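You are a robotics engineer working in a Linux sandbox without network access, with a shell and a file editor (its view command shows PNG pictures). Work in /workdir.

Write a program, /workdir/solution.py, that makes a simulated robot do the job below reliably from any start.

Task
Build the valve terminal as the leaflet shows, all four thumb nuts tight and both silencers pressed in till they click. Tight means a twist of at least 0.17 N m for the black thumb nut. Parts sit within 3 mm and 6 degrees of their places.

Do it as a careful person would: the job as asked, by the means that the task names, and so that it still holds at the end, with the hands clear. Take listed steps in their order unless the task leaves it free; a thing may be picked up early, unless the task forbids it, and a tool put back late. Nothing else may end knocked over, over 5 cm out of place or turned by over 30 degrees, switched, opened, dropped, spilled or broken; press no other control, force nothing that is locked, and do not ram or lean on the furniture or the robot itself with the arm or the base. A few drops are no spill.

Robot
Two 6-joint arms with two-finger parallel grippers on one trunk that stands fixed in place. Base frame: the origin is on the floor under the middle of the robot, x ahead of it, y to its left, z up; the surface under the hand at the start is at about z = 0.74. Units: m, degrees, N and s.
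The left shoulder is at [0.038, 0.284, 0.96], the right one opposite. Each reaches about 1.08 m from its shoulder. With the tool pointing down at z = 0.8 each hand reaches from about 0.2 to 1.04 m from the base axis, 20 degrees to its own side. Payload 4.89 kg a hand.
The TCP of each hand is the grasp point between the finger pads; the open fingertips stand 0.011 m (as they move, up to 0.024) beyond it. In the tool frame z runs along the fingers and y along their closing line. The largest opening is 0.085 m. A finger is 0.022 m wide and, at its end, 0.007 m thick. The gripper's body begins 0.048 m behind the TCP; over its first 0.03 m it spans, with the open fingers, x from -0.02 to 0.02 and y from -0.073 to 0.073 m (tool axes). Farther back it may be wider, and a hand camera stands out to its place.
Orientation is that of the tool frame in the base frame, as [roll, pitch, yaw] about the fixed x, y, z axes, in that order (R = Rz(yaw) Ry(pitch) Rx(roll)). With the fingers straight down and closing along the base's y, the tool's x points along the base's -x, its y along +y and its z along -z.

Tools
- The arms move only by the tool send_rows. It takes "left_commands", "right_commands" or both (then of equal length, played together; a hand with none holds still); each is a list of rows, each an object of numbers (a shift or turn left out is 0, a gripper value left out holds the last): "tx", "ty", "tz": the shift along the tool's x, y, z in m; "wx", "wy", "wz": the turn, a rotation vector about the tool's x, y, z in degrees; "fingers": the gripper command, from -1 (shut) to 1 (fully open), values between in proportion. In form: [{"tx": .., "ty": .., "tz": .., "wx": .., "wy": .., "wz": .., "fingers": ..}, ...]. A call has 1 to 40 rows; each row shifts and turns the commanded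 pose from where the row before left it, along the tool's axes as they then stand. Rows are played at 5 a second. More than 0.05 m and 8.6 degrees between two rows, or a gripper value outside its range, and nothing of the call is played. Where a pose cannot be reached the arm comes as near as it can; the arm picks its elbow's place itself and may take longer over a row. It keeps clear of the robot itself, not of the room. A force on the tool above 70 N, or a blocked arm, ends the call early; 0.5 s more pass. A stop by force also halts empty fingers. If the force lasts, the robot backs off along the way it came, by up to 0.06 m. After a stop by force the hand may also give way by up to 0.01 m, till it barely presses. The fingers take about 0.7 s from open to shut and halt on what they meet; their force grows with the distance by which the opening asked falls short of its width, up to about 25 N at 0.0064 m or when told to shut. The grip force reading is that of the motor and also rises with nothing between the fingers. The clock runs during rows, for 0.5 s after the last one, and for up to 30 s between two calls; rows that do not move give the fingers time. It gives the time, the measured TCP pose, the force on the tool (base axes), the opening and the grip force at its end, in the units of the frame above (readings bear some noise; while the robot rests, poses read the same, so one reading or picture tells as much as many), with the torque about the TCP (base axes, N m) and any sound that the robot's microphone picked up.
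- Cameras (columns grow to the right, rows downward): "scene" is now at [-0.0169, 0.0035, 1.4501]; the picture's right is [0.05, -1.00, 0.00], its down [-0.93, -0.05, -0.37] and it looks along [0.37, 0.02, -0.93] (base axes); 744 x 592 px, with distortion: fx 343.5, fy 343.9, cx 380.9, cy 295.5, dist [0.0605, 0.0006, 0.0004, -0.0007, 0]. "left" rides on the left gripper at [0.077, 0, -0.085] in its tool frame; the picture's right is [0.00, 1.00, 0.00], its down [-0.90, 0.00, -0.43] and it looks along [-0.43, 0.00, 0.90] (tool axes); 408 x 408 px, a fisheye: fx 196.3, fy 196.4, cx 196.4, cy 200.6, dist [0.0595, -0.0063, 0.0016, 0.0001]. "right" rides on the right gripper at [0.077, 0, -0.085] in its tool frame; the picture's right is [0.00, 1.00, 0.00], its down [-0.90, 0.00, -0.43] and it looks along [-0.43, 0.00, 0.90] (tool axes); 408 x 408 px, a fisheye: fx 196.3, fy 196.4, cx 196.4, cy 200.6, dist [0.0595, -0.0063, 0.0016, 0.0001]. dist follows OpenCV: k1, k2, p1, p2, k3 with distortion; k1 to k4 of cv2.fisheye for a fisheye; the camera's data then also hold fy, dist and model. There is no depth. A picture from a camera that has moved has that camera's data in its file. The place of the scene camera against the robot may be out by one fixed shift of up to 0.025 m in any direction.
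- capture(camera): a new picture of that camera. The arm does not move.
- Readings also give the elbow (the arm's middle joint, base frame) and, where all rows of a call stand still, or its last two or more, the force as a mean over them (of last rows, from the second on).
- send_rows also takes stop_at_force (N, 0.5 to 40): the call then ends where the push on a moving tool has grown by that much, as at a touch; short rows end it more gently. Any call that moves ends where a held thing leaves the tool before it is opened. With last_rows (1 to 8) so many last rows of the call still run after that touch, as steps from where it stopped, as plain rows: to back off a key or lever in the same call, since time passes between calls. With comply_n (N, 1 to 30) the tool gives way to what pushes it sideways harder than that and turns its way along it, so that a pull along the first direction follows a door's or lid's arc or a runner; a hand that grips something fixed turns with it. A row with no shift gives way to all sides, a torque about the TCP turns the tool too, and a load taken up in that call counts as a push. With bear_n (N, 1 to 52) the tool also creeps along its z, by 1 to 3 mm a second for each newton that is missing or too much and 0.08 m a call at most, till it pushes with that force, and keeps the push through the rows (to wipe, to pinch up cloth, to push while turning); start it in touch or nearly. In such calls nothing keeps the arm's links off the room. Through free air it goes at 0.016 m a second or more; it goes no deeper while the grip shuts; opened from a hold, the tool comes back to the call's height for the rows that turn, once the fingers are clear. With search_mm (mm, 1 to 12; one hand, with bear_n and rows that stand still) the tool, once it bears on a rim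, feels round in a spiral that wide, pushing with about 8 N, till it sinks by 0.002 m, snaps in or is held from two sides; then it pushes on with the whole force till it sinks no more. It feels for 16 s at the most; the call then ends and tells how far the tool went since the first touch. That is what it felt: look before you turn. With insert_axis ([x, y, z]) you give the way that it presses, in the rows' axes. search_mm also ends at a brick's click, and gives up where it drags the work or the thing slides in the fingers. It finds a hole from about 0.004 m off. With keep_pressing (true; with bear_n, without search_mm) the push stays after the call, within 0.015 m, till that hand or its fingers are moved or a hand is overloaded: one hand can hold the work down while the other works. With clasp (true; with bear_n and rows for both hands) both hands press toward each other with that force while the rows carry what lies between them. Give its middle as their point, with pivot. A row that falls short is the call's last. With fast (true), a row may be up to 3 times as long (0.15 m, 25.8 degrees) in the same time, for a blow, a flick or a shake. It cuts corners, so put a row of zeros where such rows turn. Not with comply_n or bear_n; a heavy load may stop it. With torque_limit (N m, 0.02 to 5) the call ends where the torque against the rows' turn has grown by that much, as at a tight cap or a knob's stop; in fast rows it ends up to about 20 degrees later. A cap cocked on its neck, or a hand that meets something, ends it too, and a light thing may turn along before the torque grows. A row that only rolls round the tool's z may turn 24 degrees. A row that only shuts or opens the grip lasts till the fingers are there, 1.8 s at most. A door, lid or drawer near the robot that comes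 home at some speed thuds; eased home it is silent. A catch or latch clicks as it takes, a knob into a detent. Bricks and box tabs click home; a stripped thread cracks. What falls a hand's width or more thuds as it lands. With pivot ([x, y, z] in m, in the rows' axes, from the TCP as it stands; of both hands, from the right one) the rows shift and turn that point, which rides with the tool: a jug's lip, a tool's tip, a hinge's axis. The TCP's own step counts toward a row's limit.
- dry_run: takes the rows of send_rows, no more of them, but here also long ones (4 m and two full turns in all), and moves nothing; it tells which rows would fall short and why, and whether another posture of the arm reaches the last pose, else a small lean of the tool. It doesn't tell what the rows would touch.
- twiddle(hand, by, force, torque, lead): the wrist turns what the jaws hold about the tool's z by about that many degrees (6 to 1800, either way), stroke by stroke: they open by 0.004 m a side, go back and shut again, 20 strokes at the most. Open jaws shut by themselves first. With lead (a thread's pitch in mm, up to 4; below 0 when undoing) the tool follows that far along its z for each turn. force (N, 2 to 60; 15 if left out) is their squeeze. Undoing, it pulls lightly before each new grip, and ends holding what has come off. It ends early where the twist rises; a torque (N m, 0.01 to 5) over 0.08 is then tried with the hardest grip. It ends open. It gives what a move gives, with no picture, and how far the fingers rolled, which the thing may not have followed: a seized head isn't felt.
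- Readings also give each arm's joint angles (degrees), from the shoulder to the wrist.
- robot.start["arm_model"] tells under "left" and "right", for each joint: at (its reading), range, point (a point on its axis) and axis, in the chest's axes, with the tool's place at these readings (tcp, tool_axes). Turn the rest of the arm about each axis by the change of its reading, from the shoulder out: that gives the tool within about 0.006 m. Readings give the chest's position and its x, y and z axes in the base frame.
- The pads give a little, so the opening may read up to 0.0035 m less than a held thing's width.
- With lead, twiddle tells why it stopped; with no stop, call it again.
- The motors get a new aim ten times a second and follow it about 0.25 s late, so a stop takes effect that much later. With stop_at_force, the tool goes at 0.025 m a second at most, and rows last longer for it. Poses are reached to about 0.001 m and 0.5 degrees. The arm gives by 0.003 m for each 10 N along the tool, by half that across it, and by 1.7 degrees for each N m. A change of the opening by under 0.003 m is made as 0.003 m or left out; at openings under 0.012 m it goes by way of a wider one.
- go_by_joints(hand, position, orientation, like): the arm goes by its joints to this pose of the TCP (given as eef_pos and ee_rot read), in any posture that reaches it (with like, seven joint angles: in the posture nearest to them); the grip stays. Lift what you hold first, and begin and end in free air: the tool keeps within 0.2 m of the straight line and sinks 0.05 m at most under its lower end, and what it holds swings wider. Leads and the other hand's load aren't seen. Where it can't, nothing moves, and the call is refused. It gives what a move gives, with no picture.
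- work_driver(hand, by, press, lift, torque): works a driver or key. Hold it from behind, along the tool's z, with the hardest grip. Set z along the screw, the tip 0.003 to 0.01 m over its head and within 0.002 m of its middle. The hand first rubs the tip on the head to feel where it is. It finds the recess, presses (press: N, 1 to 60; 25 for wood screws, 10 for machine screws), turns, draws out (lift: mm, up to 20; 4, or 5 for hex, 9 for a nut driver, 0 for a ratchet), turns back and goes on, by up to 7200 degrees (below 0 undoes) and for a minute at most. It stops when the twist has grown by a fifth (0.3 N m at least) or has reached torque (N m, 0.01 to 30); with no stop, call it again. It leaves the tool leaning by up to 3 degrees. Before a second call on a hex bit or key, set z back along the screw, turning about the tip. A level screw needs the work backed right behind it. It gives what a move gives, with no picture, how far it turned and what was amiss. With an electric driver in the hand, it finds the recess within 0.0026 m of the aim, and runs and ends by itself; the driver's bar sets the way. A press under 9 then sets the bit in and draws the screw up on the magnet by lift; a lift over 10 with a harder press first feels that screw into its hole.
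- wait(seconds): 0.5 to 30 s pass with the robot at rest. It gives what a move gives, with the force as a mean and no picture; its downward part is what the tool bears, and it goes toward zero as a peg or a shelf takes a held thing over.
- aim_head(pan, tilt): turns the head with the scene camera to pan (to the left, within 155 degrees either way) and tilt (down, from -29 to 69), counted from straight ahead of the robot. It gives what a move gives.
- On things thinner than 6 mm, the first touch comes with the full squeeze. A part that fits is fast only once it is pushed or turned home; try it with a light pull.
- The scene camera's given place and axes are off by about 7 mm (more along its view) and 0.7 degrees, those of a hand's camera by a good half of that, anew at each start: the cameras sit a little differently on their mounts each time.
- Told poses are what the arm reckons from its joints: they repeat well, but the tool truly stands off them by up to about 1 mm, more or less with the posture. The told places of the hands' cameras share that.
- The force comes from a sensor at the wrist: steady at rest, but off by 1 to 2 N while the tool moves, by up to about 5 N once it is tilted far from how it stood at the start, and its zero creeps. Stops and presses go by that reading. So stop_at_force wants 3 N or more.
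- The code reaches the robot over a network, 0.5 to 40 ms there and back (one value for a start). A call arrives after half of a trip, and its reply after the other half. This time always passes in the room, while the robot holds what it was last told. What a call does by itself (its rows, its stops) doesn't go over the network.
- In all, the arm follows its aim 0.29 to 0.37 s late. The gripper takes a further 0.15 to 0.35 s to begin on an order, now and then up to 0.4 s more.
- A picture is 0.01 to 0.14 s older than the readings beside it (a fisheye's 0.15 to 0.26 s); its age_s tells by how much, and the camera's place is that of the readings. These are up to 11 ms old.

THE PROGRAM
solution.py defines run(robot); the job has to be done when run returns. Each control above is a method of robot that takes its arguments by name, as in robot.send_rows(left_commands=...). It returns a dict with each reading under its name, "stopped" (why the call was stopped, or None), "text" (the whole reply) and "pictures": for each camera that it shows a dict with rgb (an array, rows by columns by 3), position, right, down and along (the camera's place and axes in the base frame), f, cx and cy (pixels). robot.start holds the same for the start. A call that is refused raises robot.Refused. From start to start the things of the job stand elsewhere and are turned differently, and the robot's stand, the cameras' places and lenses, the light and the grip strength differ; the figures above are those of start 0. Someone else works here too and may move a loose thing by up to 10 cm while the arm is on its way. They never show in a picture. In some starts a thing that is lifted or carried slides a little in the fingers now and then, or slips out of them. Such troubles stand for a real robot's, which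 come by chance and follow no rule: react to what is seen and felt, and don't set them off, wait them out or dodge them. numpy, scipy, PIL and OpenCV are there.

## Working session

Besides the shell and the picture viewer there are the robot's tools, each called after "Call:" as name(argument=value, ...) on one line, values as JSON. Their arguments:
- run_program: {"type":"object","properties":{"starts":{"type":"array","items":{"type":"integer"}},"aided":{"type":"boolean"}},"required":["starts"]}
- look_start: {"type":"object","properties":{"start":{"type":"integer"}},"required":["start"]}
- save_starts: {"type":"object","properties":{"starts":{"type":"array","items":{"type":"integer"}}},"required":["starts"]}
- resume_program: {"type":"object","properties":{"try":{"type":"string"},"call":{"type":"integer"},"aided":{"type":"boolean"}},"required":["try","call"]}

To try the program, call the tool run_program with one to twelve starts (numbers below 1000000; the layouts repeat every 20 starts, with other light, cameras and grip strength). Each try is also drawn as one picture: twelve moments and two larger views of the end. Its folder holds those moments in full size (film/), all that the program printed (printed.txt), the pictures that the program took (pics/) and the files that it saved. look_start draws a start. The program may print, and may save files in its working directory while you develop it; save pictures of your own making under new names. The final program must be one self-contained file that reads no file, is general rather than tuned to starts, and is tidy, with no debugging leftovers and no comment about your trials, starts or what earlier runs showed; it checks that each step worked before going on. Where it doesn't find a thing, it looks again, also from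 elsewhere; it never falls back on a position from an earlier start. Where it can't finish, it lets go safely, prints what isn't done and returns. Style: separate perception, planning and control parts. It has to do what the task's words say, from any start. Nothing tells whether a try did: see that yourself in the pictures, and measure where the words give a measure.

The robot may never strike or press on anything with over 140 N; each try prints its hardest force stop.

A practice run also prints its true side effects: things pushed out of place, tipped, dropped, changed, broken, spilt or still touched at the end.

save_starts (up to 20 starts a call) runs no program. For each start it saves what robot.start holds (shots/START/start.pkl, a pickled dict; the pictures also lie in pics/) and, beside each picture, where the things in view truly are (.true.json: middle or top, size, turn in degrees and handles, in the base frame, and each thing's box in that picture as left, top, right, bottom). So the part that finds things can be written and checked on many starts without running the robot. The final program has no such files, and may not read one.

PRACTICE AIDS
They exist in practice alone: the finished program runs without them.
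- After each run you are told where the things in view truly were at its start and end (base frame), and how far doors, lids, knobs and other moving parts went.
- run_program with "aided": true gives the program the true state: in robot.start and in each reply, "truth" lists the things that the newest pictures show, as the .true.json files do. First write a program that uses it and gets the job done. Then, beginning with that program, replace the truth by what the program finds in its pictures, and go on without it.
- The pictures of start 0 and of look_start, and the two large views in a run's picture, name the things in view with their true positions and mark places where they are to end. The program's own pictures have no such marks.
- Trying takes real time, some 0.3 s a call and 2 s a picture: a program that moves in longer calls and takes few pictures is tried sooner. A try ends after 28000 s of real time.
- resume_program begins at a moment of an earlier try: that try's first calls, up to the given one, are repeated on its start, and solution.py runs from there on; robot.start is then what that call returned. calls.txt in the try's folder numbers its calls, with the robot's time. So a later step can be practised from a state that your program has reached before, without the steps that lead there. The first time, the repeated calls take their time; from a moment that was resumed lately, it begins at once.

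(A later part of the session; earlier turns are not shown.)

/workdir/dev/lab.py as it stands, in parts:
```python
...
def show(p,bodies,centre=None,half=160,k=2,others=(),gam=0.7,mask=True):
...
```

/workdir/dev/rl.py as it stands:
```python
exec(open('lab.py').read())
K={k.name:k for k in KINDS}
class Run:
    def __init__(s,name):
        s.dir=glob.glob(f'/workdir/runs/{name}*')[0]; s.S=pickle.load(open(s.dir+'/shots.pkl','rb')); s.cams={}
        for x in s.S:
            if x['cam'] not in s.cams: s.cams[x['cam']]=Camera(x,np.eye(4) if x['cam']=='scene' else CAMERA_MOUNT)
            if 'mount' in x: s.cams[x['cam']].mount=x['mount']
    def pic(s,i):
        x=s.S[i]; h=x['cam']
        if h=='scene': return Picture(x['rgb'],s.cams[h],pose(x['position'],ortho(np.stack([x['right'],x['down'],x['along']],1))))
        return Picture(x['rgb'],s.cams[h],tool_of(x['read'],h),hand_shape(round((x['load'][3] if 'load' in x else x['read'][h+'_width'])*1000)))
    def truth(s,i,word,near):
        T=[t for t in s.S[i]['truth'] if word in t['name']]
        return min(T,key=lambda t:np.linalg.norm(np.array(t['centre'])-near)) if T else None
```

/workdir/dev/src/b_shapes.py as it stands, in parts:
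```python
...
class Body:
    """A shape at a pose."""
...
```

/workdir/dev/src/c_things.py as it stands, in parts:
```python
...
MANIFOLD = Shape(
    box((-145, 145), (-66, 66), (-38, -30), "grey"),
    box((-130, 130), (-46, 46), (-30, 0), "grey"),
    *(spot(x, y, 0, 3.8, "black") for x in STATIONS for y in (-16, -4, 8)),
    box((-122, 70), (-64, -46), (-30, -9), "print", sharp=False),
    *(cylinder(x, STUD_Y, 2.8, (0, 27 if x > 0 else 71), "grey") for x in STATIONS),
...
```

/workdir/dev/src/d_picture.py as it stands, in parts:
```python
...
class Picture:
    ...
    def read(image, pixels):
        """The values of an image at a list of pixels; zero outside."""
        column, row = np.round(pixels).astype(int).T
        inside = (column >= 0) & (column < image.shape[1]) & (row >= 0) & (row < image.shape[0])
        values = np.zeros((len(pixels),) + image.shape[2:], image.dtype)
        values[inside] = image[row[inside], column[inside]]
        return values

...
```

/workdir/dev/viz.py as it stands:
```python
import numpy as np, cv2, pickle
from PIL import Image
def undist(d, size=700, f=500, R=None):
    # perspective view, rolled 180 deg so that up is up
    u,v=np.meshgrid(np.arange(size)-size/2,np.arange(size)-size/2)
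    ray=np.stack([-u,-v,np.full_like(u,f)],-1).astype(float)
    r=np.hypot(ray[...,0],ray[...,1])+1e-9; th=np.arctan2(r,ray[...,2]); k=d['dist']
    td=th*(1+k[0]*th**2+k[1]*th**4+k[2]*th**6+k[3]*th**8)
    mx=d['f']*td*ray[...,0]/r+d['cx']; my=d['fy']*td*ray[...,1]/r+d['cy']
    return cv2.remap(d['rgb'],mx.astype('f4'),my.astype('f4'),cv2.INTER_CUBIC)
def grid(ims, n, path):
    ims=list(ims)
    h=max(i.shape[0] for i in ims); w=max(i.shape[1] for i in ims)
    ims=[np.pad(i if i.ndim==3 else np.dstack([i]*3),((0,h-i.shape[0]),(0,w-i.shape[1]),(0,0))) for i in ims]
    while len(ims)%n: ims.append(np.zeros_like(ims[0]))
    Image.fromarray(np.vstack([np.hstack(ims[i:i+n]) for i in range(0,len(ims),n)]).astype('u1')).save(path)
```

```bash
cd /workdir; sed -n 182,246p runs/016_start5/log.txt | cut -c1-220; echo; grep -v "dry_run" runs/016_start18/log.txt | cut -c1-200 | sed -n 20,200p
```

```text
 574  817.8 p93    examined right 4 coil [0.465 0.032 0.835] tilt 0 q 0.44 [err [ 0.5  0.3 -0.5] yaw 0.8 tilt 0.0/0]
 578  825.5 p93    plan right w 28 c 0.00 lean 0>0 final True [0.457 0.032 0.819]
 581  828.1 p94    confirm True q 0.51 coil [0.464 0.032 0.834] tilt 0 q 0.44 [err [ 0.5  0.1 -0.6] yaw 0.8 tilt 0.0/0]
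 586  838.6 p94    took w 0.0281 f 26.2
 590  841.0 p95    load d [0. 0. 0.] [0. 0. 0.] [err [ 0.2  0.2 -0.3] yaw -0.1 tilt 0.1/0]
 590  841.0 p95    track 0.52 d [-0.1  0.5] -0.16
 594  845.0 p96    load d [0. 0. 0.] [0. 0. 0.] [err [ 0.2  0.5 -0.9] yaw -0.1 tilt 0.1/0]
 594  845.0 p96    track 0.54 d [ 0.  -0.2] 0.17
 596  849.4 p96      feel False short [ 0.3  0.4 -0.2] F [0.2, 0.3, 0.2]
 598  855.8 p96      feel True short [0.5 0.4 4. ] F [-0.1, 0.0, 1.2]
 602  859.6 p97    track 0.55 d [-0.1 -0.5] -0.19
 602  859.6 p97    misfit 2.7 0.3
 602  859.6 p97  == coil on the orange valve   cpu 151
 610  867.2 p99    update 2 pics, 6 loose
 610  867.2 p99    examined right 2 coil [0.255 0.27  0.766] tilt 0 q 0.78 [err [ 0.6  0.5 -0.5] yaw 0.1 tilt 0.0/0]
 614  873.7 p99    plan right w 28 c 0.00 lean 0>0 final True [ 0.457 -0.02   0.819]
 617  876.3 p100   confirm True q 0.86 coil [0.255 0.27  0.766] tilt 0 q 0.78 [err [ 0.7  0.6 -0.6] yaw -0.0 tilt 0.0/0]
 622  886.0 p100   took w 0.0281 f 25.6
 626  893.1 p101   load d [0. 0. 0.] [0. 0. 0.] [err [-0.   0.1 -1. ] yaw -0.2 tilt 0.4/1]
 626  893.1 p101   track 0.62 d [1.  0.7] 0.22
 630  897.1 p102   load d [0. 0. 0.] [0. 0. 0.] [err [-0.2  0.2 -0.6] yaw -0.2 tilt 0.1/0]
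 630  897.1 p102   track 0.58 d [-0.  -0.1] 0.11
 632  901.5 p102     feel False short [-0.   0.2  0.3] F [-0.1, 0.1, 0.2]
 634  908.1 p102     feel True short [0.1 0.4 4. ] F [0.5, -0.3, 2.0]
 638  912.0 p103   track 0.60 d [ 0.  -0.3] 0.09
 638  912.0 p103   misfit 3.4 0.4
 638  912.0 p103 == thumb nut on the red plate   cpu 154
 638  912.0 p103 search_near [ 0.457 -0.02   0.919]
 651  932.4 p106   track 0.41 d [-0.9  0.8] -0.24
 651  932.4 p106   update 3 pics, 5 loose
 659  942.0 p108   update 2 pics, 5 loose
 659  942.0 p108   examined right 2 thumb nut [ 0.491 -0.218  0.759] tilt 0 q 0.77 [err [ 0.9  0.2 -0.2] yaw -143.9 tilt 0.0/0]
 663  948.4 p108   plan right w 25 c 0.00 lean 0>0 final True [ 0.458 -0.072  0.805]
 666  950.3 p109   confirm True q 0.71 thumb nut [ 0.491 -0.218  0.759] tilt 0 q 0.77 [err [ 0.8  0.1 -0.4] yaw -144.2 tilt 0.0/0]
 672  961.1 p109 SETBACK the fingers did not get round the thumb nut
 673  964.2 p109 search_near [ 0.49  -0.218  0.758]
 685  975.7 p112   update 3 pics, 5 loose
 693  994.8 p114   update 2 pics, 5 loose
 693  994.8 p114   examined right 2 thumb nut [ 0.329 -0.15   0.758] tilt 0 q 0.84 [err [ 0.6  0.2 -1. ] yaw -166.1 tilt 0.0/0]
 697 1000.3 p114   plan right w 25 c 0.00 lean 0>0 final True [ 0.458 -0.072  0.805]
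 700 1002.2 p115   confirm True q 0.79 thumb nut [ 0.329 -0.15   0.758] tilt 0 q 0.84 [err [ 0.7  0.  -1.1] yaw -165.9 tilt 0.0/0]
 705 1012.1 p115   took w 0.024 f 25.7
 709 1016.1 p116   load d [0. 0. 0.] [0. 0. 0.] [err [-0.1 -0.3 -1.5] yaw -166.0 tilt 0.3/1]
 709 1016.1 p116   track 0.51 d [0.1 0.3] -0.19
 713 1022.0 p117   load d [0. 0. 0.] [0. 0. 0.] [err [ 0.4 -0.3 -1.2] yaw -166.3 tilt 0.2/0]
 713 1022.0 p117   track 0.51 d [0.1 0. ] -0.06
 715 1026.6 p117     feel False short [-0.9  0.2  0.8] F [-1.2, 0.0, 1.0]
 716 1027.8 p117     feel True short [-1.1  0.4  3.6] F [-0.6, 0.1, 1.2]
 720 1031.6 p118   track 0.54 d [ 0.5 -0.5] 0.32
 725 1037.9 p119   track 0.63 d [-0.8 -0.1] 0.04
 730 1046.9 p119     roll 78: 78 twist -0.01 F [0.0, -0.4, 1.1] w 0.0248 6.5
 735 1055.1 p119     roll 78: 78 twist -0.01 F [0.4, -0.3, 1.2] w 0.0248 7.8
 740 1062.6 p119     roll 78: 78 twist -0.01 F [-0.5, -0.3, 3.6] w 0.024 6.6
 745 1070.3 p119     roll 78: 78 twist 0.01 F [-2.9, -0.7, 4.2] w 0.0248 6.3
 750 1078.9 p119     roll 78: 78 twist 0.01 F [-3.3, -1.1, 1.2] w 0.024 5.9
 755 1086.8 p119     roll 78: 78 twist 0.0 F [-3.4, -1.0, 1.4] w 0.0248 6.1
 760 1094.9 p119     roll 78: 78 twist -0.01 F [-0.3, -0.3, 1.0] w 0.0243 6.2
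 765 1102.6 p119     roll 78: 78 twist 0.0 F [-0.1, -0.3, 1.2] w 0.0248 6.3
 770 1110.2 p119     roll 78: 78 twist 0.01 F [-3.1, -0.5, 1.1] w 0.0248 7.0
 775 1118.1 p119     roll 78: 78 twist 0.02 F [-3.8, -0.7, 1.0] w 0.0243 7.1
 780 1126.0 p119     roll 78: 78 twist 0.01 F [-2.8, -2.4, 1.8] w 0.0248 6.5
 787 1136.7 p119     roll 78: 78 twist 0.0 F [0.2, -0.6, 0.8] w 0.024 6.1
 792 1144.2 p119     roll 78: 78 twist -0.02 F [0.7, -0.1, 1.1] w 0.0248 6.4
 797 1152.3 p119     roll 78: 78 twist -0.03 F [0.1, -0.5, 1.3] w 0.0248 6.8
 802 1160.1 p119     roll 78: 78 twist 0.01 F [0.1, -0.3, 1.0] w 0.0243 7.6

                    thumb nut [ 0.477 -0.357  0.758] tilt 0 q 0.54 [err [ 0.5 -0.7 -1.4] yaw 119.8 tilt 0.0/0]
 120  138.8 p22  == blue valve   cpu 63
 133  181.5 p24    update 2 pics, 13 loose
 133  181.5 p24    examined left 2 blue valve [0.503 0.255 0.774] tilt 0 q 0.89 [err [0.4 0.2 0.3] yaw 0.0 tilt 0.0/0]
 139  189.7 p24    plan left w 26 c 0.00 lean 0>0 final True [ 0.472 -0.118  0.789]
 142  192.2 p25    confirm True q 0.89 blue valve [0.503 0.255 0.774] tilt 0 q 0.89 [err [0.3 0.2 0.2] yaw -0.1 tilt 0.0/0]
 147  201.5 p25    took w 0.026 f 36.0
 151  209.3 p26    load d [0. 0. 0.] [0. 0. 0.] [err [0.8 0.5 0.4] yaw 0.3 tilt 0.4/1]
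 151  209.3 p26    track 0.70 d [ 0.4 -0.3] -0.28
 155  213.2 p27    load d [0. 0. 0.] [0. 0. 0.] [err [ 1.   0.6 -0.4] yaw -0.2 tilt 0.2/1]
 155  213.2 p27    track 0.64 d [ 0.2 -0.2] -0.20
 157  217.6 p27      feel False short [0.9 0.  0.3] F [0.3, -0.1, -1.3]
 159  225.6 p27      feel True short [ 0.9 -0.3  5.1] F [0.1, 0.5, 1.1]
 163  229.3 p28    track 0.58 d [-0.2  0.2] 0.18
 163  229.3 p28    misfit 0.8 0.8
 163  229.3 p28  == green valve   cpu 70
 171  238.6 p30    update 2 pics, 12 loose
 171  238.6 p30    examined left 2 green valve [0.546 0.183 0.774] tilt 0 q 0.90 [err [ 1.   0.2 -0.2] yaw 0.1 tilt 0.0/0]
 175  246.4 p30    plan left w 26 c 0.00 lean 0>0 final True [ 0.459 -0.067  0.789]
 178  249.0 p31    confirm True q 0.90 green valve [0.546 0.183 0.774] tilt 0 q 0.90 [err [ 1.   0.2 -0.2] yaw 0.1 tilt 0.0/0]
 184  259.3 p31    took w 0.026 f 35.4
 188  264.6 p32    load d [0. 0. 0.] [0. 0. 0.] [err [ 1.2 -0.  -0.4] yaw -0.2 tilt 0.1/0]
 188  264.6 p32    track 0.62 d [0.1 0. ] -0.03
 192  268.4 p33    load d [0. 0. 0.] [0. 0. 0.] [err [ 0.6 -0.2 -0.1] yaw -0.2 tilt 0.1/0]
 192  268.4 p33    track 0.68 d [-0.1 -0.4] 0.16
 194  272.8 p33      feel False short [ 0.2 -0.3 -0.5] F [0.6, 0.4, -1.2]
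 196  280.5 p33      feel True short [ 0.8 -0.4  4.4] F [0.0, 0.9, 0.1]
 200  284.3 p34    track 0.57 d [ 0.  -0.2] 0.02
 200  284.3 p34    misfit 4.2 0.4
 200  284.3 p34  == orange valve   cpu 74
 215  306.8 p36    update 2 pics, 11 loose
 223  320.4 p38    update 4 pics, 11 loose
 223  320.4 p38    examined right 4 orange valve [0.367 0.402 0.77 ] tilt 11 q 0.87 [err [-0.1 -0.3 -0.2] yaw 0.7 tilt 10.8/11]
 227  327.3 p38    plan right w 26 c 0.00 lean 5>15 final False [0.413 0.319 0.752]
 230  329.2 p39    confirm True q 0.84 orange valve [0.367 0.402 0.77 ] tilt 11 q 0.87 [err [-0.  -0.4 -0.3] yaw 0.7 tilt 10.7/11]
 235  338.6 p39    took w 0.026 f 35.8
 238  341.4 p39      feel True short [-0.3 -0.4 23.2] F [1.1, 1.2, 1.0]
 240  344.1 p39    set down
 248  350.1 p41    update 2 pics, 11 loose
 248  350.1 p41    examined right 2 orange valve [0.413 0.324 0.774] tilt 0 q 0.84 [err [ 1.3 -1.   0. ] yaw 0.2 tilt 0.0/0]
 252  354.5 p41    plan right w 26 c 0.00 lean 0>0 final True [ 0.446 -0.017  0.789]
 255  357.0 p42    confirm True q 0.78 orange valve [0.413 0.324 0.774] tilt 0 q 0.84 [err [ 1.4 -1.   0.1] yaw 0.4 tilt 0.0/0]
 260  366.3 p42    took w 0.026 f 36.6
 264  372.0 p43    load d [0. 0. 0.] [0. 0. 0.] [err [ 1.2  0.1 -0.2] yaw 0.6 tilt 0.2/0]
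 264  372.0 p43    track 0.56 d [0.1 0.3] 0.40
 268  375.8 p44    load d [0. 0. 0.] [0. 0. 0.] [err [ 1.4  0.1 -0.2] yaw 0.5 tilt 0.2/0]
 268  375.8 p44    track 0.51 d [-0.2  0.1] 0.01
 270  380.1 p44      feel False short [-0.1 -0.   0.4] F [-0.2, 1.6, -0.9]
 272  387.9 p44      feel True short [-0.1  0.2  4.8] F [-0.7, 1.0, 1.1]
 276  391.6 p45    track 0.49 d [-0.3 -0.2] -0.08
 276  391.6 p45    misfit 1.1 0.6
 276  391.6 p45  == red plate   cpu 85
 286  409.6 p47    update 2 pics, 10 loose
 297  424.2 p49    update 4 pics, 10 loose
 297  424.2 p49    examined right 4 red plate [ 0.534 -0.417  0.759] tilt 0 q 0.87 [err [ 0.  -0.1 -0.7] yaw 0.7 tilt 0.0/0]
 301  431.2 p49    plan right w 26 c 0.12 lean 0>0 final True [0.432 0.033 0.789]
 304  433.7 p50    confirm True q 0.92 red plate [ 0.534 -0.417  0.759] tilt 0 q 0.87 [err [ 0.1 -0.1 -0.7] yaw 0.8 tilt 0.0/0]
 306  439.0 p50      feel True short [ 0.3 -0.   2.1] F [-0.5, 1.4, 1.0]
 308  441.3 p50  SETBACK the fingers did not get round the red plate
 317  450.4 p52    update 2 pics, 10 loose
 325  462.0 p54    update 4 pics, 10 loose
 325  462.0 p54    examined right 4 red plate [ 0.534 -0.417  0.76 ] tilt 0 q 0.89 [err [ 0.  -0.2 -0.3] yaw 0.5 tilt 0.0/0]
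 329  470.3 p54    plan right w 26 c 0.12 lean 0>0 final True [0.432 0.033 0.789]
 332  472.2 p55    confirm True q 0.88 red plate [ 0.534 -0.417  0.76 ] tilt 0 q 0.89 [err [-0.  -0.3 -0.4] yaw 0.5 tilt 0.0/0]
 334  477.1 p55      feel True short [ 0.5 -0.7  1.6] F [-0.9, 1.0, 1.3]
 336  479.4 p55  SETBACK the fingers did not get round the red plate
 345  488.5 p57    update 2 pics, 10 loose
 353  501.7 p59    update 4 pics, 10 loose
 353  501.7 p59    examined right 4 red plate [ 0.534 -0.417  0.759] tilt 0 q 0.90 [err [ 0.3 -0.2 -0.9] yaw -0.2 tilt 0.0/0]
 358  508.0 p59    plan right w 26 c 0.30 lean 0>0 final True [0.432 0.033 0.789]
 361  509.9 p60    confirm True q 0.92 red plate [ 0.534 -0.417  0.759] tilt 0 q 0.90 [err [ 0.2 -0.4 -0.7] yaw -0.2 tilt 0.0/0]
 366  519.5 p60    took w 0.026 f 36.3
 370  526.1 p61    load d [0. 0. 0.] [0. 0. 0.] [err [ 0.1 -0.7 -0.5] yaw -0.2 tilt 0.2/0]
 370  526.1 p61    track 0.46 d [0.6 0.2] -0.27
 376  534.0 p62    load d [0. 0. 0.] [0. 0. 0.] [err [ 0.   0.1 -0.2] yaw -0.2 tilt 0.3/0]
 376  534.0 p62    track 0.42 d [0.6 0.1] -0.07
 378  537.4 p62      feel True short [-0.3  0.6  5. ] F [-0.4, 0.6, 1.5]
 380  541.6 p62      feel True short [-0.4  0.3  3.9] F [-0.5, 0.5, 0.2]
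 382  545.3 p62      feel True short [-0.4  0.4  4.7] F [0.5, 0.8, 0.5]
 384  549.2 p62      feel True short [-0.4  0.5  4.5] F [-0.4, 0.7, 1.2]
 386  553.4 p62      feel True short [-0.6  0.2  4.5] F [0.4, 0.7, 1.4]
 388  558.1 p62      feel False short [-0.   0.4  0.1] F [0.6, 0.6, 0.0]
 390  563.9 p62      feel True short [0.3 0.5 4.1] F [0.0, 0.9, 1.6]
 394  567.6 p63    track 0.40 d [0. 0.] 0.00
 402  574.2 p65    track 0.42 d [-2.5 -1.7] 0.31
 402  574.2 p65  SETBACK the manifold was not where it had been
 402  574.2 p65  search_near [0.449 0.038 0.912]
 414  586.2 p68    track 0.38 d [0. 0.] 0.00
 414  586.2 p68    track 0.36 d [0. 0.] 0.00
 414  586.2 p68    update 3 pics, 10 loose
 422  599.8 p70    update 2 pics, 10 loose
 422  599.8 p70    examined right 2 red plate [0.431 0.034 0.798] tilt 0 q 0.66 [err [ 0.3 -0.2  0.2] yaw 0.2 tilt 0.0/0]
 426  607.1 p70    plan right w 26 c 0.00 lean 0>0 final True [0.431 0.033 0.789]
 429  609.6 p71    confirm True q 0.61 red plate [0.431 0.034 0.798] tilt 0 q 0.66 [err [ 0.1 -0.3 -0.1] yaw -0.1 tilt 0.0/0]
 434  619.6 p71    took w 0.026 f 35.4
 438  622.1 p72    load d [0. 0. 0.] [0. 0. 0.] [err [-0.3 -0.6  0. ] yaw 0.1 tilt 0.1/0]
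 438  622.1 p72    track 0.54 d [-0.3 -1.5] -0.06
 442  627.7 p73    load d [0. 0. 0.] [0. 0. 0.] [err [ 0.2 -0.5  0.2] yaw 0.6 tilt 0.1/0]
 442  627.7 p73    track 0.49 d [ 0.3 -0. ] 0.20
 444  632.1 p73      feel False short [ 0.5 -0.4  0.4] F [-0.2, 1.4, 0.1]
 446  637.8 p73      feel True short [ 0.1 -0.1  4.4] F [0.3, 1.3, 1.3]
 450  641.5 p74    track 0.47 d [-0.6  0.1] -0.19
 450  641.5 p74    misfit 2.3 0.5
 450  641.5 p74  == coil on the blue valve   cpu 116
 458  650.6 p76    update 2 pics, 9 loose
 458  650.6 p76    examined right 2 coil [0.301 0.112 0.766] tilt 0 q 0.78 [err [ 0.8 -0.8 -1.4] yaw -0.2 tilt 0.0/0]
 462  655.9 p76    plan right w 28 c 0.00 lean 0>0 final True [ 0.449 -0.124  0.819]
 465  658.0 p77    confirm True q 0.77 coil [0.301 0.112 0.766] tilt 0 q 0.78 [err [ 0.9 -0.7 -1.4] yaw -0.4 tilt 0.0/0]
 470  667.4 p77    took w 0.0279 f 35.8
 475  675.3 p78    load d [0. 0. 0.] [0. 0. 0.] [err [-0.5 -1.  -1.7] yaw 0.2 tilt 0.3/0]
 475  675.3 p78    track 0.53 d [-0.3  0.7] 0.09
 481  681.5 p79    load d [0. 0. 0.] [0. 0. 0.] [err [-0.4 -0.1 -0.9] yaw -0.7 tilt 0.1/0]
 481  681.5 p79    track 0.50 d [ 0.2 -0. ] 0.08
 483  685.2 p79      feel True short [ 0.3 -0.3  3.1] F [0.4, 0.9, 0.0]
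 485  688.8 p79      feel True short [ 0.8 -0.4  6.1] F [0.0, 1.1, 1.2]
 487  692.3 p79      feel True short [0.5 0.2 6.4] F [0.0, 1.1, 1.5]
 489  696.0 p79      feel True short [ 0.2 -0.4  4.9] F [0.0, 0.1, 1.3]
 491  700.8 p79      feel False short [0.  0.  0.6] F [-0.3, 0.8, 0.3]
 492  702.2 p79      feel True short [ 0.2  0.3 12.5] F [1.3, 2.0, -4.3]
 493  703.4 p79      feel True short [ 0.2  0.3 12.5] F [0.3, 1.1, 1.1]
 498  708.8 p79      feel True short [ 0.1  0.3 13. ] F [1.0, 1.2, -2.3]
 502  713.5 p79      feel True short [ 0.2 -0.1 12.6] F [1.3, 1.9, -2.5]
 506  718.1 p79      feel True short [ 0.3 -0.3 12.3] F [1.7, 1.6, -3.1]
 510  722.7 p79      feel True short [ 0.3  0.2 11.6] F [1.6, 1.4, -5.9]
 516  729.1 p80    track 0.51 d [ 0.1 -0.1] -0.13
 516  729.1 p80    misfit 11.2 1.0
 516  729.1 p80  SETBACK the coil does not sit at its place
 516  729.1 p80  search_near [ 0.449 -0.123  0.92 ]
 528  742.5 p83    track 0.37 d [0. 0.] 0.00
 528  742.5 p83    track 0.38 d [0. 0.] 0.00
 528  742.5 p83    update 3 pics, 9 loose
 537  756.4 p85    update 2 pics, 9 loose
 545  773.1 p87    update 4 pics, 9 loose
 545  773.1 p87    examined right 4 coil [ 0.442 -0.125  0.835] tilt 0 q 0.53 [err [ 0.1  0.2 -0.4] yaw -0.5 tilt 0.0/0]
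 549  782.0 p87    plan right w 28 c 0.00 lean 0>0 final True [ 0.447 -0.121  0.819]
 552  784.2 p88    confirm True q 0.25 coil [ 0.442 -0.125  0.834] tilt 0 q 0.53 [err [ 0.   0.2 -0.5] yaw -0.4 tilt 0.0/0]
 557  794.6 p88    took w 0.0279 f 36.0
 561  796.9 p89    load d [0. 0. 0.] [0. 0. 0.] [err [-0.1 -0.1 -0.4] yaw -0.3 tilt 0.1/0]
 561  796.9 p89    track 0.48 d [-2.2 -0.7] 0.30
 565  800.8 p90    load d [0. 0. 0.] [0. 0. 0.] [err [-0.1 -0.1 -0.7] yaw 0.2 tilt 0.1/0]
 565  800.8 p90    track 0.50 d [-0.3  0.3] 0.07
 567  804.9 p90      feel False short [ 0.5  0.4 -0.1] F [0.1, 0.5, 0.2]
 569  811.4 p90      feel True short [0.4 0.4 3.9] F [0.3, 0.5, 1.8]
 573  815.1 p91    track 0.50 d [-0.5 -0. ] -0.11
 573  815.1 p91    misfit 13.4 0.4
 573  815.1 p91  SETBACK the coil does not sit at its place
 574  818.4 p91  search_near [ 0.447 -0.121  0.918]
 589  839.8 p94    track 0.42 d [ 1.  -0.4] 0.00
 589  839.8 p94    update 3 pics, 9 loose
 597  850.6 p96    update 2 pics, 9 loose
 605  863.0 p98    update 4 pics, 9 loose
 605  863.0 p98    examined right 4 coil [ 0.442 -0.125  0.834] tilt 0 q 0.47 [err [ 0.2 -0.2 -0.8] yaw 0.2 tilt 0.0/0]
 609  871.2 p98    plan right w 28 c 0.00 lean 0>0 final True [ 0.449 -0.123  0.819]
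 612  873.2 p99    confirm True q 0.27 coil [ 0.442 -0.125  0.834] tilt 0 q 0.47 [err [ 0.2 -0.3 -0.9] yaw -0.1 tilt 0.0/0]
 617  883.5 p99    took w 0.0279 f 36.1
 621  885.8 p100   load d [0. 0. 0.] [0. 0. 0.] [err [ 0.5 -0.3 -0.7] yaw -0.3 tilt 0.3/0]
 621  885.8 p100   track 0.51 d [-0.8  0.2] 0.08
 625  889.7 p101   load d [0. 0. 0.] [0. 0. 0.] [err [-0.   0.2 -1.1] yaw 0.0 tilt 0.2/0]
 625  889.7 p101   track 0.49 d [0.2 0.3] -0.01
 627  893.9 p101     feel False short [-0.4  0.5 -0.2] F [0.2, 1.0, -0.1]
 629  900.3 p101     feel True short [0.1 0.4 3.8] F [0.2, 0.4, 0.8]
 633  904.5 p102   track 0.49 d [-0.3  0. ] -0.15
 633  904.5 p102   misfit 14.9 1.1
 633  904.5 p102 SETBACK the coil does not sit at its place
 634  907.8 p102 search_near [ 0.448 -0.123  0.918]
 646  920.5 p105   track 0.38 d [0. 0.] 0.00
 646  920.5 p105   track 0.36 d [0. 0.] 0.00
 646  920.5 p105   update 3 pics, 9 loose
 654  933.8 p107   update 2 pics, 9 loose
 662  949.1 p109   update 4 pics, 9 loose
 662  949.1 p109   examined right 4 coil [ 0.441 -0.125  0.834] tilt 0 q 0.57 [err [ 0.3 -0.3 -1.2] yaw 1.9 tilt 0.0/0]
 666  959.0 p109   plan right w 28 c 0.00 lean 0>0 final True [ 0.447 -0.123  0.819]
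 669  961.3 p110   confirm True q 0.27 coil [ 0.441 -0.125  0.834] tilt 0 q 0.57 [err [ 0.4 -0.2 -1.3] yaw 1.5 tilt 0.0/0]
 674  971.8 p110   took w 0.0279 f 36.0
 678  974.0 p111   load d [0. 0. 0.] [0. 0. 0.] [err [ 0.4 -0.5 -1. ] yaw -0.6 tilt 0.0/0]
 678  974.0 p111   track 0.48 d [-0.8  0.2] 0.71
 682  978.0 p112   load d [0. 0. 0.] [0. 0. 0.] [err [ 0.5 -0.6 -1.8] yaw -0.1 tilt 0.0/0]
 682  978.0 p112   track 0.47 d [-0.4  0. ] -0.01
 685  983.1 p112     feel False short [-0.4  0.6 -0.5] F [0.0, -0.1, 0.5]
 687  989.6 p112     feel True short [0.4 0.3 3.3] F [-0.1, 0.2, 1.7]
 691  993.5 p113   track 0.50 d [0.2 0.3] -0.08
```

```bash
cd /workdir; for s in 0 6; do echo == $s; grep -v "dry_run" runs/016_start$s/log.txt | cut -c1-200 | head -60; done; cat dev/lab.py
```

```text
== 0
  27   38.4 p5   calibrate 5 share 0.63 mount [-1.1 -1.3  2.2] [-0.21  0.13 -0.11] [err [ 0.2 -0.1 -0.1] yaw -0.1 tilt 0.0/0]
  27   38.4 p5   furniture mat [0.383 0.031] -89.9 leaflet [ 0.741 -0.015] -90.8
  50   70.2 p10  calibrate 5 share 0.63 mount [ 4.1  3.5 -7.6] [0.15 0.33 0.05] [err [ 0.6 -0.7 -0.1] yaw -0.1 tilt 0.0/0]
  50   70.2 p10  furniture mat [0.384 0.029] -90.1 leaflet [ 0.741 -0.017] -90.5
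  50   70.2 p10  sweep 0
 106  128.3 p22  furniture mat [0.383 0.03 ] -90.1 leaflet [ 0.739 -0.017] -90.5
 106  128.3 p22    update 12 pics, 13 loose
                    blue valve [0.35  0.46  0.752] tilt 90 q 0.81 [err [-0.6  0.1 -0.9] yaw 137.6 tilt 90.0/90]
                    green valve [0.424 0.233 0.773] tilt 0 q 0.85 [err [-0.  -0.5 -1.1] yaw 0.2 tilt 0.0/0]
                    orange valve [0.518 0.449 0.77 ] tilt 12 q 0.78 [err [-0.4 -0.5 -0.2] yaw 0.3 tilt 12.1/12]
                    red plate [ 0.39  -0.343  0.759] tilt 0 q 0.90 [err [-0.5 -1.1 -0.5] yaw -0.5 tilt 0.0/0]
                    coil [0.339 0.258 0.766] tilt 0 q 0.66 [err [-0.3  0.2 -0.7] yaw -0.9 tilt 0.0/0]
                    coil [0.294 0.363 0.767] tilt 0 q 0.69 [err [-0.2  0.5 -0.5] yaw -0.3 tilt 0.0/0]
                    coil [0.351 0.307 0.766] tilt 0 q 0.78 [err [-0.1  0.5 -1. ] yaw 0.9 tilt 0.0/0]
                    thumb nut [ 0.237 -0.151  0.758] tilt 0 q 0.61 [err [ 0.1 -0.4 -1.1] yaw 17.3 tilt 0.0/0]
                    thumb nut [ 0.244 -0.266  0.758] tilt 0 q 0.46 [err [-0.  -0.9 -1.2] yaw 37.4 tilt 0.0/0]
                    thumb nut [ 0.284 -0.186  0.758] tilt 0 q 0.72 [err [-0.1 -0.6 -1. ] yaw 58.3 tilt 0.0/0]
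                    silencer [ 0.288 -0.344  0.779] tilt 0 q 0.90 [err [-0.4 -0.8  0.3] yaw -13.0 tilt 0.0/0]
                    thumb nut [ 0.482 -0.23   0.758] tilt 0 q 0.56 [err [-0.1 -0.8 -0.9] yaw -72.0 tilt 0.0/0]
                    silencer [ 0.552 -0.223  0.766] tilt 0 q 0.69 [err [-0.1 -0.6 -0.6] yaw -116.6 tilt 0.0/0]
 106  128.3 p22  == blue valve   cpu 71
 116  168.6 p24    update 2 pics, 13 loose
 124  180.8 p26    update 4 pics, 13 loose
 124  180.8 p26    examined left 4 blue valve [0.351 0.46  0.752] tilt 90 q 0.78 [err [ 0.2  0.1 -0.7] yaw -38.4 tilt 90.0/90]
 128  195.8 p26    plan left w 44 c 1.92 lean 30>60 final False [0.464 0.141 0.797]
 131  198.1 p27    confirm True q 0.88 blue valve [0.351 0.46  0.752] tilt 90 q 0.78 [err [ 0.2  0.1 -0.7] yaw -34.3 tilt 90.0/90]
 137  209.1 p27  SETBACK the fingers did not get round the blue valve
 150  223.2 p29    update 2 pics, 13 loose
 150  223.2 p29  SETBACK the blue valve is no longer where it was seen
 160  237.9 p31    update 2 pics, 13 loose
 168  248.6 p33    update 4 pics, 13 loose
 168  248.6 p33    examined left 4 blue valve [0.372 0.541 0.752] tilt 90 q 0.77 [err [ 0.2 -0.5 -0.7] yaw -12.6 tilt 90.0/90]
 172  256.7 p33    plan left w 44 c 1.20 lean 45>45 final False [0.464 0.141 0.797]
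 175  258.6 p34    confirm True q 0.85 blue valve [0.372 0.541 0.752] tilt 90 q 0.77 [err [ 0.2 -0.5 -0.7] yaw -9.2 tilt 90.0/90]
 180  268.8 p34    took w 0.044 f 25.2
 206  278.4 p34  SETBACK the blue valve could not be fitted
 212  286.0 p34  END real 334 cpu 99 MB 315
== 6
  28   40.9 p5   calibrate 5 share 0.61 mount [-2.2  1.1 -1.6] [-0.27  0.19 -0.02] [err [ 0.3  0.2 -0.1] yaw -0.6 tilt 0.0/0]
  28   40.9 p5   furniture mat [0.432 0.031] -89.6 leaflet [0.775 0.013] -86.2
  50   73.7 p10  calibrate 5 share 0.65 mount [ 2.8 -0.3 -3.2] [0.   0.39 0.21] [err [ 0.4  0.3 -0.1] yaw -0.5 tilt 0.0/0]
  50   73.7 p10  furniture mat [0.432 0.031] -89.4 leaflet [0.775 0.011] -86.2
  50   73.7 p10  sweep 0
 109  135.7 p22  furniture mat [0.432 0.031] -89.5 leaflet [0.774 0.011] -86.2
 109  135.7 p22    update 12 pics, 13 loose
                    blue valve [0.632 0.339 0.753] tilt 90 q 0.69 [err [ 0.2  0.1 -0.3] yaw -69.9 tilt 90.0/90]
                    green valve [0.436 0.236 0.774] tilt 0 q 0.85 [err [ 0.8 -0.6  0. ] yaw 0.2 tilt 0.0/0]
                    orange valve [0.462 0.299 0.775] tilt 0 q 0.75 [err [-0.2  0.2  0.5] yaw -0.6 tilt 0.0/0]
                    red plate [0.335 0.027 0.76 ] tilt 0 q 0.89 [err [ 0.4 -0.3  0. ] yaw -0.6 tilt 0.0/0]
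                    coil [0.296 0.187 0.766] tilt 0 q 0.72 [err [ 0.8  0.3 -0.7] yaw 0.6 tilt 0.0/0]
                    coil [0.364 0.45  0.759] tilt 22 q 0.66 [err [ 0.3 -0.6 -0.9] yaw -0.5 tilt 22.2/23]
                    coil [0.287 0.301 0.766] tilt 0 q 0.71 [err [ 0.3  0.1 -0.6] yaw -1.1 tilt 0.0/0]
                    silencer [ 0.412 -0.408  0.747] tilt 90 q 0.79 [err [-0.7 -0.8 -2.1] yaw 0.6 tilt 90.0/90]
                    thumb nut [ 0.323 -0.345  0.76 ] tilt 0 q 0.70 [err [-0.7  0.5  0.6] yaw 18.1 tilt 0.0/0]
                    silencer [ 0.329 -0.09   0.779] tilt 0 q 0.87 [err [ 0.3 -0.3  0.4] yaw 144.9 tilt 0.0/0]
                    thumb nut [ 0.558 -0.227  0.759] tilt 0 q 0.67 [err [-0.1 -0.  -0.4] yaw 12.2 tilt 0.0/0]
                    thumb nut [ 0.493 -0.316  0.758] tilt 0 q 0.67 [err [ 0.3  0.2 -1.3] yaw 1.4 tilt 0.0/0]
                    thumb nut [ 0.603 -0.101  0.751] tilt 56 q 0.41 [err [-0.1 -0.8 -0.7] yaw 151.3 tilt 55.8/55]
 109  135.7 p22  == blue valve   cpu 69
 117  174.7 p24    update 2 pics, 13 loose
 125  185.5 p26    update 4 pics, 13 loose
 125  185.5 p26    examined left 4 blue valve [0.632 0.34  0.753] tilt 90 q 0.85 [err [-0.3  0.7 -0. ] yaw 97.0 tilt 90.0/90]
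 129  199.1 p26    plan left w 44 c 1.20 lean 45>45 final False [0.508 0.371 0.797]
 132  201.6 p27    confirm True q 0.86 blue valve [0.632 0.34  0.753] tilt 90 q 0.85 [err [-0.3  0.7 -0. ] yaw 115.8 tilt 90.0/90]
 137  211.8 p27    took w 0.0441 f 26.1
 141  221.9 p27      feel True short [-0.1  0.3  7.4] F [1.5, 0.4, 0.2]
 143  224.7 p27    set down
 152  234.6 p29    update 2 pics, 13 loose
 160  251.2 p31    update 4 pics, 13 loose
 160  251.2 p31    examined left 4 blue valve [0.53  0.372 0.797] tilt 90 q 0.90 [err [ 0.5 -0.  -0.3] yaw 0.8 tilt 90.0/90]
 164  259.9 p31    plan left w 26 c 0.00 lean 45>45 final False [0.53  0.371 0.752]
 167  262.4 p32    confirm True q 0.86 blue valve [0.53  0.372 0.797] tilt 90 q 0.90 [err [ 0.5 -0.1 -0.3] yaw 0.7 tilt 90.0/90]
 172  272.2 p32    took w 0.026 f 25.9
 200  282.8 p32  SETBACK the blue valve could not be fitted
 205  292.5 p32  END real 344 cpu 94 MB 315
import os,glob,pickle,time,sys
for m in sorted(glob.glob('/workdir/dev/src/*.py')):
    exec(compile(open(m).read(),m,'exec'))
from viz import grid
np.set_printoptions(precision=3,suppress=True,linewidth=200)
STARTS=(0,3,4,6,9,10,11,12,14,15,18,19)
def tool_of(r,h): return pose(r[h+'_eef_pos'],Rotation.from_euler('xyz',r[h+'_ee_rot'],degrees=True).as_matrix())
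def ortho(R):
    u,_,v=np.linalg.svd(R); return u@v
class Data:
    def __init__(s,n):
        s.n=n; s.D=pickle.load(open(glob.glob(f'/workdir/runs/01[23]_start{n}/data.pkl')[0],'rb')); s.S=s.D['shots']; s.cams={}
        for x in s.S: 
            if x['cam'] not in s.cams: s.cams[x['cam']]=Camera(x,np.eye(4) if x['cam']=='scene' else CAMERA_MOUNT)
        T=s.D['truth']; get=lambda n:([t for t in T if t['name']==n]+[None])[0]
        fr=lambda t,z: t and pose((*t['centre'][:2],z),spin(Z*t['yaw']))
        s.M=fr(get('valve manifold'),0.79); s.B=fr(get('valve terminal board'),0.752); s.L=fr(get('valve terminal leaflet'),0.74); s.parts=s.D['parts']
        f=f'/workdir/tmp/cal{n}.pkl'
        if os.path.exists(f):
            c=pickle.load(open(f,'rb')); s.Mfit=c['M']; s.B=c.get('B',s.B); s.L=c.get('L',s.L)
            for h in HANDS: s.cams[h].mount=c[h]
            for h,t in c.get('teal',{}).items(): s.cams[h].teal=t
    def pic(s,x):
        h=x['cam']
        if h=='scene': return Picture(x['rgb'],s.cams[h],pose(x['position'],ortho(np.stack([x['right'],x['down'],x['along']],1))))
        return Picture(x['rgb'],s.cams[h],tool_of(x['read'],h),hand_shape(round(x['read'][h+'_width']*1000)))
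    def pics(s,tag,h=None): return [s.pic(x) for x in s.S if x['tag']==tag and h in(None,x['cam'])]
def show(p,bodies,centre=None,half=160,k=2,others=(),gam=0.7,mask=True):
    c=np.round(p.project(bodies[0].middle if centre is None else centre)).astype(int)-half
    im=p.rgb.clip(0,255).copy()
    if mask: im[~p.clear]=im[~p.clear]*0.7+np.array([50,0,50])
    im=cv2.warpAffine(im,np.array([[k,0,-c[0]*k],[0,k,-c[1]*k]],float),(int(2*half*k),)*2,flags=cv2.INTER_CUBIC).clip(0,255)
    im=(255*(im/255)**gam).astype('u1')
    for b in bodies:
        for q in np.round((p.project(visible_edges(b,p,others)[0])-c)*k).astype(int): cv2.circle(im,tuple(map(int,q)),0,(255,255,0),-1)
    return im[::-1,::-1]
def shape_of(name):
    return valve_shape(name.split()[0]) if 'valve' in name else PLATE if 'plate' in name else COIL if 'coil' in name else NUT if 'nut' in name else SILENCER
def true_body(t):
    sh=shape_of(t['name']); R=spin(Z*t['yaw']); return Body(sh,pose(np.array(t['centre'])-R@sh.middle,R))
```

```bash
cd /workdir; sed -n 165,182p runs/016_start5/log.txt | cut -c1-220; echo; tail -50 runs/016_start18/log.txt | cut -c1-200; cat runs/016_start0/printed.txt | head -8; sed -n 178,186p runs/016_start0/calls.txt | cut -c1-400; nproc; free -g
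```

```text
 520  722.5 p82    plan right w 28 c 0.00 lean 0>0 final True [0.457 0.031 0.819]
 523  725.1 p83    confirm True q 0.85 coil [0.443 0.241 0.767] tilt 0 q 0.86 [err [ 0.1  0.5 -0.3] yaw -0.1 tilt 0.0/0]
 529  736.2 p83    took w 0.0281 f 25.9
 533  742.4 p84    load d [0. 0. 0.] [0. 0. 0.] [err [ 0.6 -0.2 -0.3] yaw -0.4 tilt 0.1/0]
 533  742.4 p84    track 0.53 d [-0.2  1.1] 0.40
 537  746.4 p85    load d [0. 0. 0.] [0. 0. 0.] [err [ 0.7  0.7 -0. ] yaw 0.1 tilt 0.1/0]
 537  746.4 p85    track 0.50 d [-0.2  0.1] 0.10
 539  750.6 p85      feel False short [-0.1 -0.3 -0.8] F [0.6, 0.0, 0.0]
 541  757.0 p85      feel True short [ 0.  -0.2  4. ] F [-0.1, 0.2, 1.6]
 545  760.9 p86    track 0.56 d [-0.4  0.5] 0.10
 545  760.9 p86    misfit 11.6 0.8
 545  760.9 p86  SETBACK the coil does not sit at its place
 546  764.2 p86  search_near [0.456 0.031 0.918]
 558  781.7 p89    track 0.43 d [-0. -1.] -0.29
 558  781.7 p89    update 3 pics, 7 loose
 566  805.3 p91    update 2 pics, 7 loose
 574  817.8 p93    update 4 pics, 7 loose
 574  817.8 p93    examined right 4 coil [0.465 0.032 0.835] tilt 0 q 0.44 [err [ 0.5  0.3 -0.5] yaw 0.8 tilt 0.0/0]

 870 1242.4 p139   confirm True q 0.85 coil [ 0.359 -0.201  0.767] tilt 0 q 0.84 [err [ 0.7  0.1 -0.1] yaw 0.3 tilt 0.0/0]
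 875 1251.5 p139   took w 0.0279 f 35.7
 879 1257.2 p140   load d [ 10.1   0.  -10.9] [ 0. -2.  0.] [err [-8.9 -3.  10.6] yaw -0.2 tilt 2.1/0]
 879 1257.2 p140   track 0.53 d [-0.8  0.1] -0.14
 881 1260.8 p140     feel True short [-0.2 -0.2  1.5] F [-0.4, 0.4, -0.4]
 881 1260.8 p140 SETBACK something stands over the slot
 888 1271.2 p140     feel True short [-0.1  0.3  8.4] F [-1.4, 0.6, 0.3]
 890 1273.9 p140   set down
 898 1280.0 p142   update 2 pics, 9 loose
 898 1280.0 p142   examined left 2 coil [ 0.344 -0.2    0.767] tilt 0 q 0.83 [err [ 0.7 -0.5 -0.2] yaw 0.3 tilt 0.0/0]
 902 1284.2 p142   plan left w 28 c 0.00 lean 0>0 final True [ 0.45  -0.124  0.819]
 905 1286.4 p143   confirm True q 0.77 coil [ 0.344 -0.2    0.767] tilt 0 q 0.83 [err [ 0.7 -0.4 -0.3] yaw 0.1 tilt 0.0/0]
 910 1295.9 p143   took w 0.0279 f 35.5
 914 1301.0 p144   load d [ 10.3   0.  -10.3] [ 0.  -2.1  0. ] [err [-8.8 -2.5 10.6] yaw -0.2 tilt 2.3/0]
 914 1301.0 p144   track 0.56 d [-0.   0.2] -0.05
 918 1305.5 p145   load d [ 15.1   0.  -16. ] [-0.  -1.3  0. ] [err [-22.4  -6.4  27. ] yaw -0.2 tilt 1.4/2]
 918 1305.5 p145   track 0.56 d [ 0.5 -0.3] -0.15
 926 1314.5 p145 SETBACK the arm did not get where it was sent
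 943 1334.7 p145     feel True short [ 0.4  0.2 23.4] F [-0.7, 0.3, -0.7]
 947 1340.3 p145   set down
 955 1346.4 p147   update 2 pics, 9 loose
 955 1346.4 p147   examined left 2 coil [ 0.345 -0.199  0.767] tilt 0 q 0.82 [err [ 0.2 -0.1  0.1] yaw 0.3 tilt 0.0/0]
 959 1350.8 p147   plan left w 28 c 0.00 lean 0>0 final True [ 0.449 -0.123  0.819]
 962 1353.1 p148   confirm True q 0.79 coil [ 0.345 -0.199  0.767] tilt 0 q 0.82 [err [ 0.2 -0.1  0. ] yaw 0.4 tilt 0.0/0]
 967 1362.4 p148   took w 0.0279 f 35.7
 971 1367.4 p149   load d [ 10.6   0.  -10.3] [ 0.  -1.6  0. ] [err [-9.2 -3.  10.1] yaw 0.3 tilt 1.7/0]
 971 1367.4 p149   track 0.57 d [-0.5  0.2] 0.28
 973 1370.9 p149     feel True short [ 0.2 -0.4  1.1] F [-0.8, 0.4, -0.3]
 973 1370.9 p149 SETBACK something stands over the slot
 979 1379.9 p149     feel True short [0.6 0.4 8.4] F [-0.9, 0.4, 0.1]
 981 1383.3 p149   set down
 990 1390.4 p151   update 2 pics, 9 loose
 990 1390.4 p151   examined left 2 coil [ 0.344 -0.2    0.767] tilt 0 q 0.81 [err [ 0.2 -0.1 -0.1] yaw -0.2 tilt 0.0/0]
 994 1394.6 p151   plan left w 28 c 0.00 lean 0>0 final True [ 0.45  -0.124  0.819]
 997 1396.7 p152   confirm True q 0.79 coil [ 0.344 -0.2    0.767] tilt 0 q 0.81 [err [ 0.2 -0.2 -0.1] yaw -0.1 tilt 0.0/0]
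1002 1406.4 p152   took w 0.0279 f 35.6
1006 1411.6 p153   load d [ 10.1   0.  -10. ] [ 0.  -2.2 -0. ] [err [-9.3 -2.5 10.7] yaw -0.1 tilt 2.4/1]
1006 1411.6 p153   track 0.57 d [0.2 0.1] -0.02
1009 1416.0 p153     feel True short [ 0.1 -0.1  1. ] F [-0.7, 0.2, 0.3]
1009 1416.0 p153 SETBACK something stands over the slot
1014 1424.2 p153     feel True short [-0.4 -0.4  5.4] F [-1.2, 1.2, 0.6]
1016 1427.0 p153   set down
1024 1433.0 p155   update 2 pics, 9 loose
1024 1433.0 p155   examined left 2 coil [ 0.342 -0.201  0.767] tilt 0 q 0.82 [err [ 0.9 -0.  -0.1] yaw 0.1 tilt 0.0/0]
1028 1436.7 p155   plan left w 28 c 0.00 lean 0>0 final True [ 0.45  -0.124  0.819]
1031 1438.9 p156   confirm True q 0.79 coil [ 0.342 -0.201  0.767] tilt 0 q 0.82 [err [ 0.9 -0.  -0.1] yaw -0.0 tilt 0.0/0]
1036 1447.7 p156       ! send_rows ['stopped in row 8 (left hand): the held thing left the tool; the commanded pose is now the measured one']
1036 1447.7 p156 SETBACK the coil slipped out of the fingers
1037 1450.8 p156 SETBACK the coil on the blue valve could not be fitted
1039 1456.5 p156 END real 1306 cpu 229 MB 313
blue valve: the fingers did not get round the blue valve
blue valve: the blue valve is no longer where it was seen
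blue valve: row 6 steps farther than a row can; nothing moved
blue valve: row 5 steps farther than a row can; nothing moved
blue valve: row 1 steps farther than a row can; nothing moved
blue valve: row 1 steps farther than a row can; nothing moved
blue valve: row 1 steps farther than a row can; nothing moved
blue valve: row 1 steps farther than a row can; nothing moved
178 264.6 s send_rows
179 266.5 s send_rows
180 268.8 s send_rows
181 268.9 s dry_run
182 272.0 s send_rows
183 272.0 s dry_run
184 272.1 s dry_run
185 275.2 s send_rows
186 275.2 s dry_run
2
               total        used        free      shared  buff/cache   available
Mem:               3           0           3           0           0           3
Swap:              0           0           0
```

```bash
cd /workdir; grep -l twiddle runs/*/calls.txt; cat dev/w1.py; cd dev; cat > x1.py <<'E'
exec(open('rl.py').read())
for n in ('016_start5','016_start18'):
    r=Run(n)
    for i in (1,30,60,100,len(r.S)-1):
        print(n,i,[ (t['centre'],t['yaw']) for t in r.S[i]['truth'] if 'manifold' in t['name']])
print(r.S[140]['truth'])
ims=[]
for n,I in (('016_start18',(140,145,91,63)),('016_start5',(126,134,60,116))):
    r=Run(n)
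    for i in I:
        p=r.pic(i); x=r.S[i]; B=[Body(MANIFOLD,x['M'])]
        if 'load' in x: B.append(Body(K[x['load'][0]].shape,p.carrier@x['load'][1]))
        ims.append(show(p,B,centre=p.carrier[:3,3],half=200,k=1.2,others=B))
grid(ims,4,'../tmp/a.png')
E
OMP_NUM_THREADS=1 python x1.py
```

```text
runs/007_start5/calls.txt
exec(open('rl.py').read())
ims=[]
for name in sys.argv[1:]:
  r=Run(name)
  for i,x in enumerate(r.S):
    if 'load' not in x: continue
    p=r.pic(i); k=K[x['load'][0]]; tool=p.carrier; out=[]
    if i and 'load' in r.S[i-1]: continue
    b0=Body(k.shape,tool@x['load'][1]); t=r.truth(i,k.name.split()[-1],b0.middle)
    e=lambda b:(np.round(tool[:3,:3].T@(b.middle-t['centre'])*1e3,1)[[0,2]],float(np.round(spin_of(tool[:3,:3].T@b.pose[:3,:3]@b0.pose[:3,:3].T@tool[:3,:3])[1],1)))
    s=Survey([p]).adjust(b0,np.array([0.003,0,0.003,0,6,0]),2,axes=tool[:3,:3])
    z=Survey([p]).adjust(b0,np.array([0,0,0.003,0,0,0]),2,axes=tool[:3,:3])
    f=replace(z); sh=fit_edges(f,[p],[],[0.003,5e-5,0.005,0.05,4,0.05],tool[:3,:3],reach=4)
    print(i,k.name,'tilt',t['tilt'],'prior',*e(b0),'paint',*e(s),'paint z',*e(z),'free',*e(f),round(sh,2))
    ims.append(show(p,[f],half=150,k=1.5))
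grid(ims[:8],4,'../tmp/a.png')
016_start5 1 [([0.433, -0.02, 0.806], -90.0)]
016_start5 30 [([0.433, -0.02, 0.806], -90.0)]
016_start5 60 [([0.433, -0.02, 0.806], -90.0)]
016_start5 100 [([0.433, -0.02, 0.806], -90.0)]
016_start5 134 [([0.433, -0.02, 0.806], -90.0)]
016_start18 1 [([0.445, -0.017, 0.806], 105.0)]
016_start18 30 [([0.445, -0.017, 0.806], 105.0)]
016_start18 60 [([0.445, -0.017, 0.806], 105.0)]
016_start18 100 [([0.445, -0.017, 0.806], 105.0)]
016_start18 156 [([0.445, -0.017, 0.806], 105.0)]
[{'name': 'valve manifold', 'centre': [0.445, -0.017, 0.806], 'size': [0.29, 0.132, 0.109], 'yaw': 105.0, 'tilt': 0, 'foot_top_z': [0.752, 0.861]}, {'name': 'blue valve', 'centre': [0.471, -0.117, 0.812], 'size': [0.026, 0.09, 0.044], 'yaw': 104.0, 'tilt': 0, 'foot_top_z': [0.79, 0.834]}, {'name': 'solenoid coil', 'centre': [0.442, -0.125, 0.899], 'size': [0.028, 0.046, 0.03], 'yaw': 105.0, 'tilt': 0, 'foot_top_z': [0.884, 0.914]}, {'name': 'green valve', 'centre': [0.459, -0.067, 0.812], 'size': [0.026, 0.09, 0.044], 'yaw': 105.0, 'tilt': 0, 'foot_top_z': [0.79, 0.834]}, {'name': 'solenoid coil', 'centre': [0.313, 0.273, 0.767], 'size': [0.028, 0.046, 0.03], 'yaw': -178.0, 'tilt': 0, 'foot_top_z': [0.752, 0.782]}, {'name': 'orange valve', 'centre': [0.445, -0.017, 0.812], 'size': [0.026, 0.09, 0.044], 'yaw': 105.0, 'tilt': 0, 'foot_top_z': [0.79, 0.834]}, {'name': 'solenoid coil', 'centre': [0.389, 0.201, 0.767], 'size': [0.028, 0.046, 0.03], 'yaw': 87.0, 'tilt': 0, 'foot_top_z': [0.752, 0.782]}, {'name': 'red blanking plate', 'centre': [0.432, 0.034, 0.798], 'size': [0.026, 0.09, 0.016], 'yaw': 105.0, 'tilt': 0, 'foot_top_z': [0.79, 0.806]}, {'name': 'black thumb nut', 'centre': [0.603, -0.1, 0.752], 'size': [0.025, 0.025, 0.015], 'yaw': -122.0, 'tilt': 52, 'foot_top_z':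 [0.733, 0.77]}, {'name': 'black thumb nut', 'centre': [0.477, -0.356, 0.759], 'size': [0.025, 0.025, 0.015], 'yaw': 63.0, 'tilt': 0, 'foot_top_z': [0.752, 0.767]}, {'name': 'black thumb nut', 'centre': [0.576, -0.41, 0.759], 'size': [0.025, 0.025, 0.015], 'yaw': -10.0, 'tilt': 0, 'foot_top_z': [0.752, 0.767]}, {'name': 'black thumb nut', 'centre': [0.496, -0.302, 0.759], 'size': [0.025, 0.025, 0.015], 'yaw': -7.0, 'tilt': 0, 'foot_top_z': [0.752, 0.767]}, {'name': 'white silencer', 'centre': [0.625, -0.019, 0.749], 'size': [0.018, 0.018, 0.055], 'yaw': -95.0, 'tilt': 90, 'foot_top_z': [0.738, 0.759]}, {'name': 'white silencer', 'centre': [0.36, -0.404, 0.779], 'size': [0.018, 0.018, 0.055], 'yaw': 101.0, 'tilt': 0, 'foot_top_z': [0.752, 0.807]}, {'name': 'valve terminal board', 'centre': [0.433, -0.02, 0.755], 'size': [0.8, 0.32, 0.03], 'yaw': -90.0, 'tilt': 0, 'foot_top_z': [0.74, 0.77]}, {'name': 'valve terminal leaflet', 'centre': [0.752, 0.007, 0.873], 'size': [0.42, 0.193, 0.265], 'yaw': -93.0, 'tilt': 0, 'foot_top_z': [0.74, 1.005]}]
```

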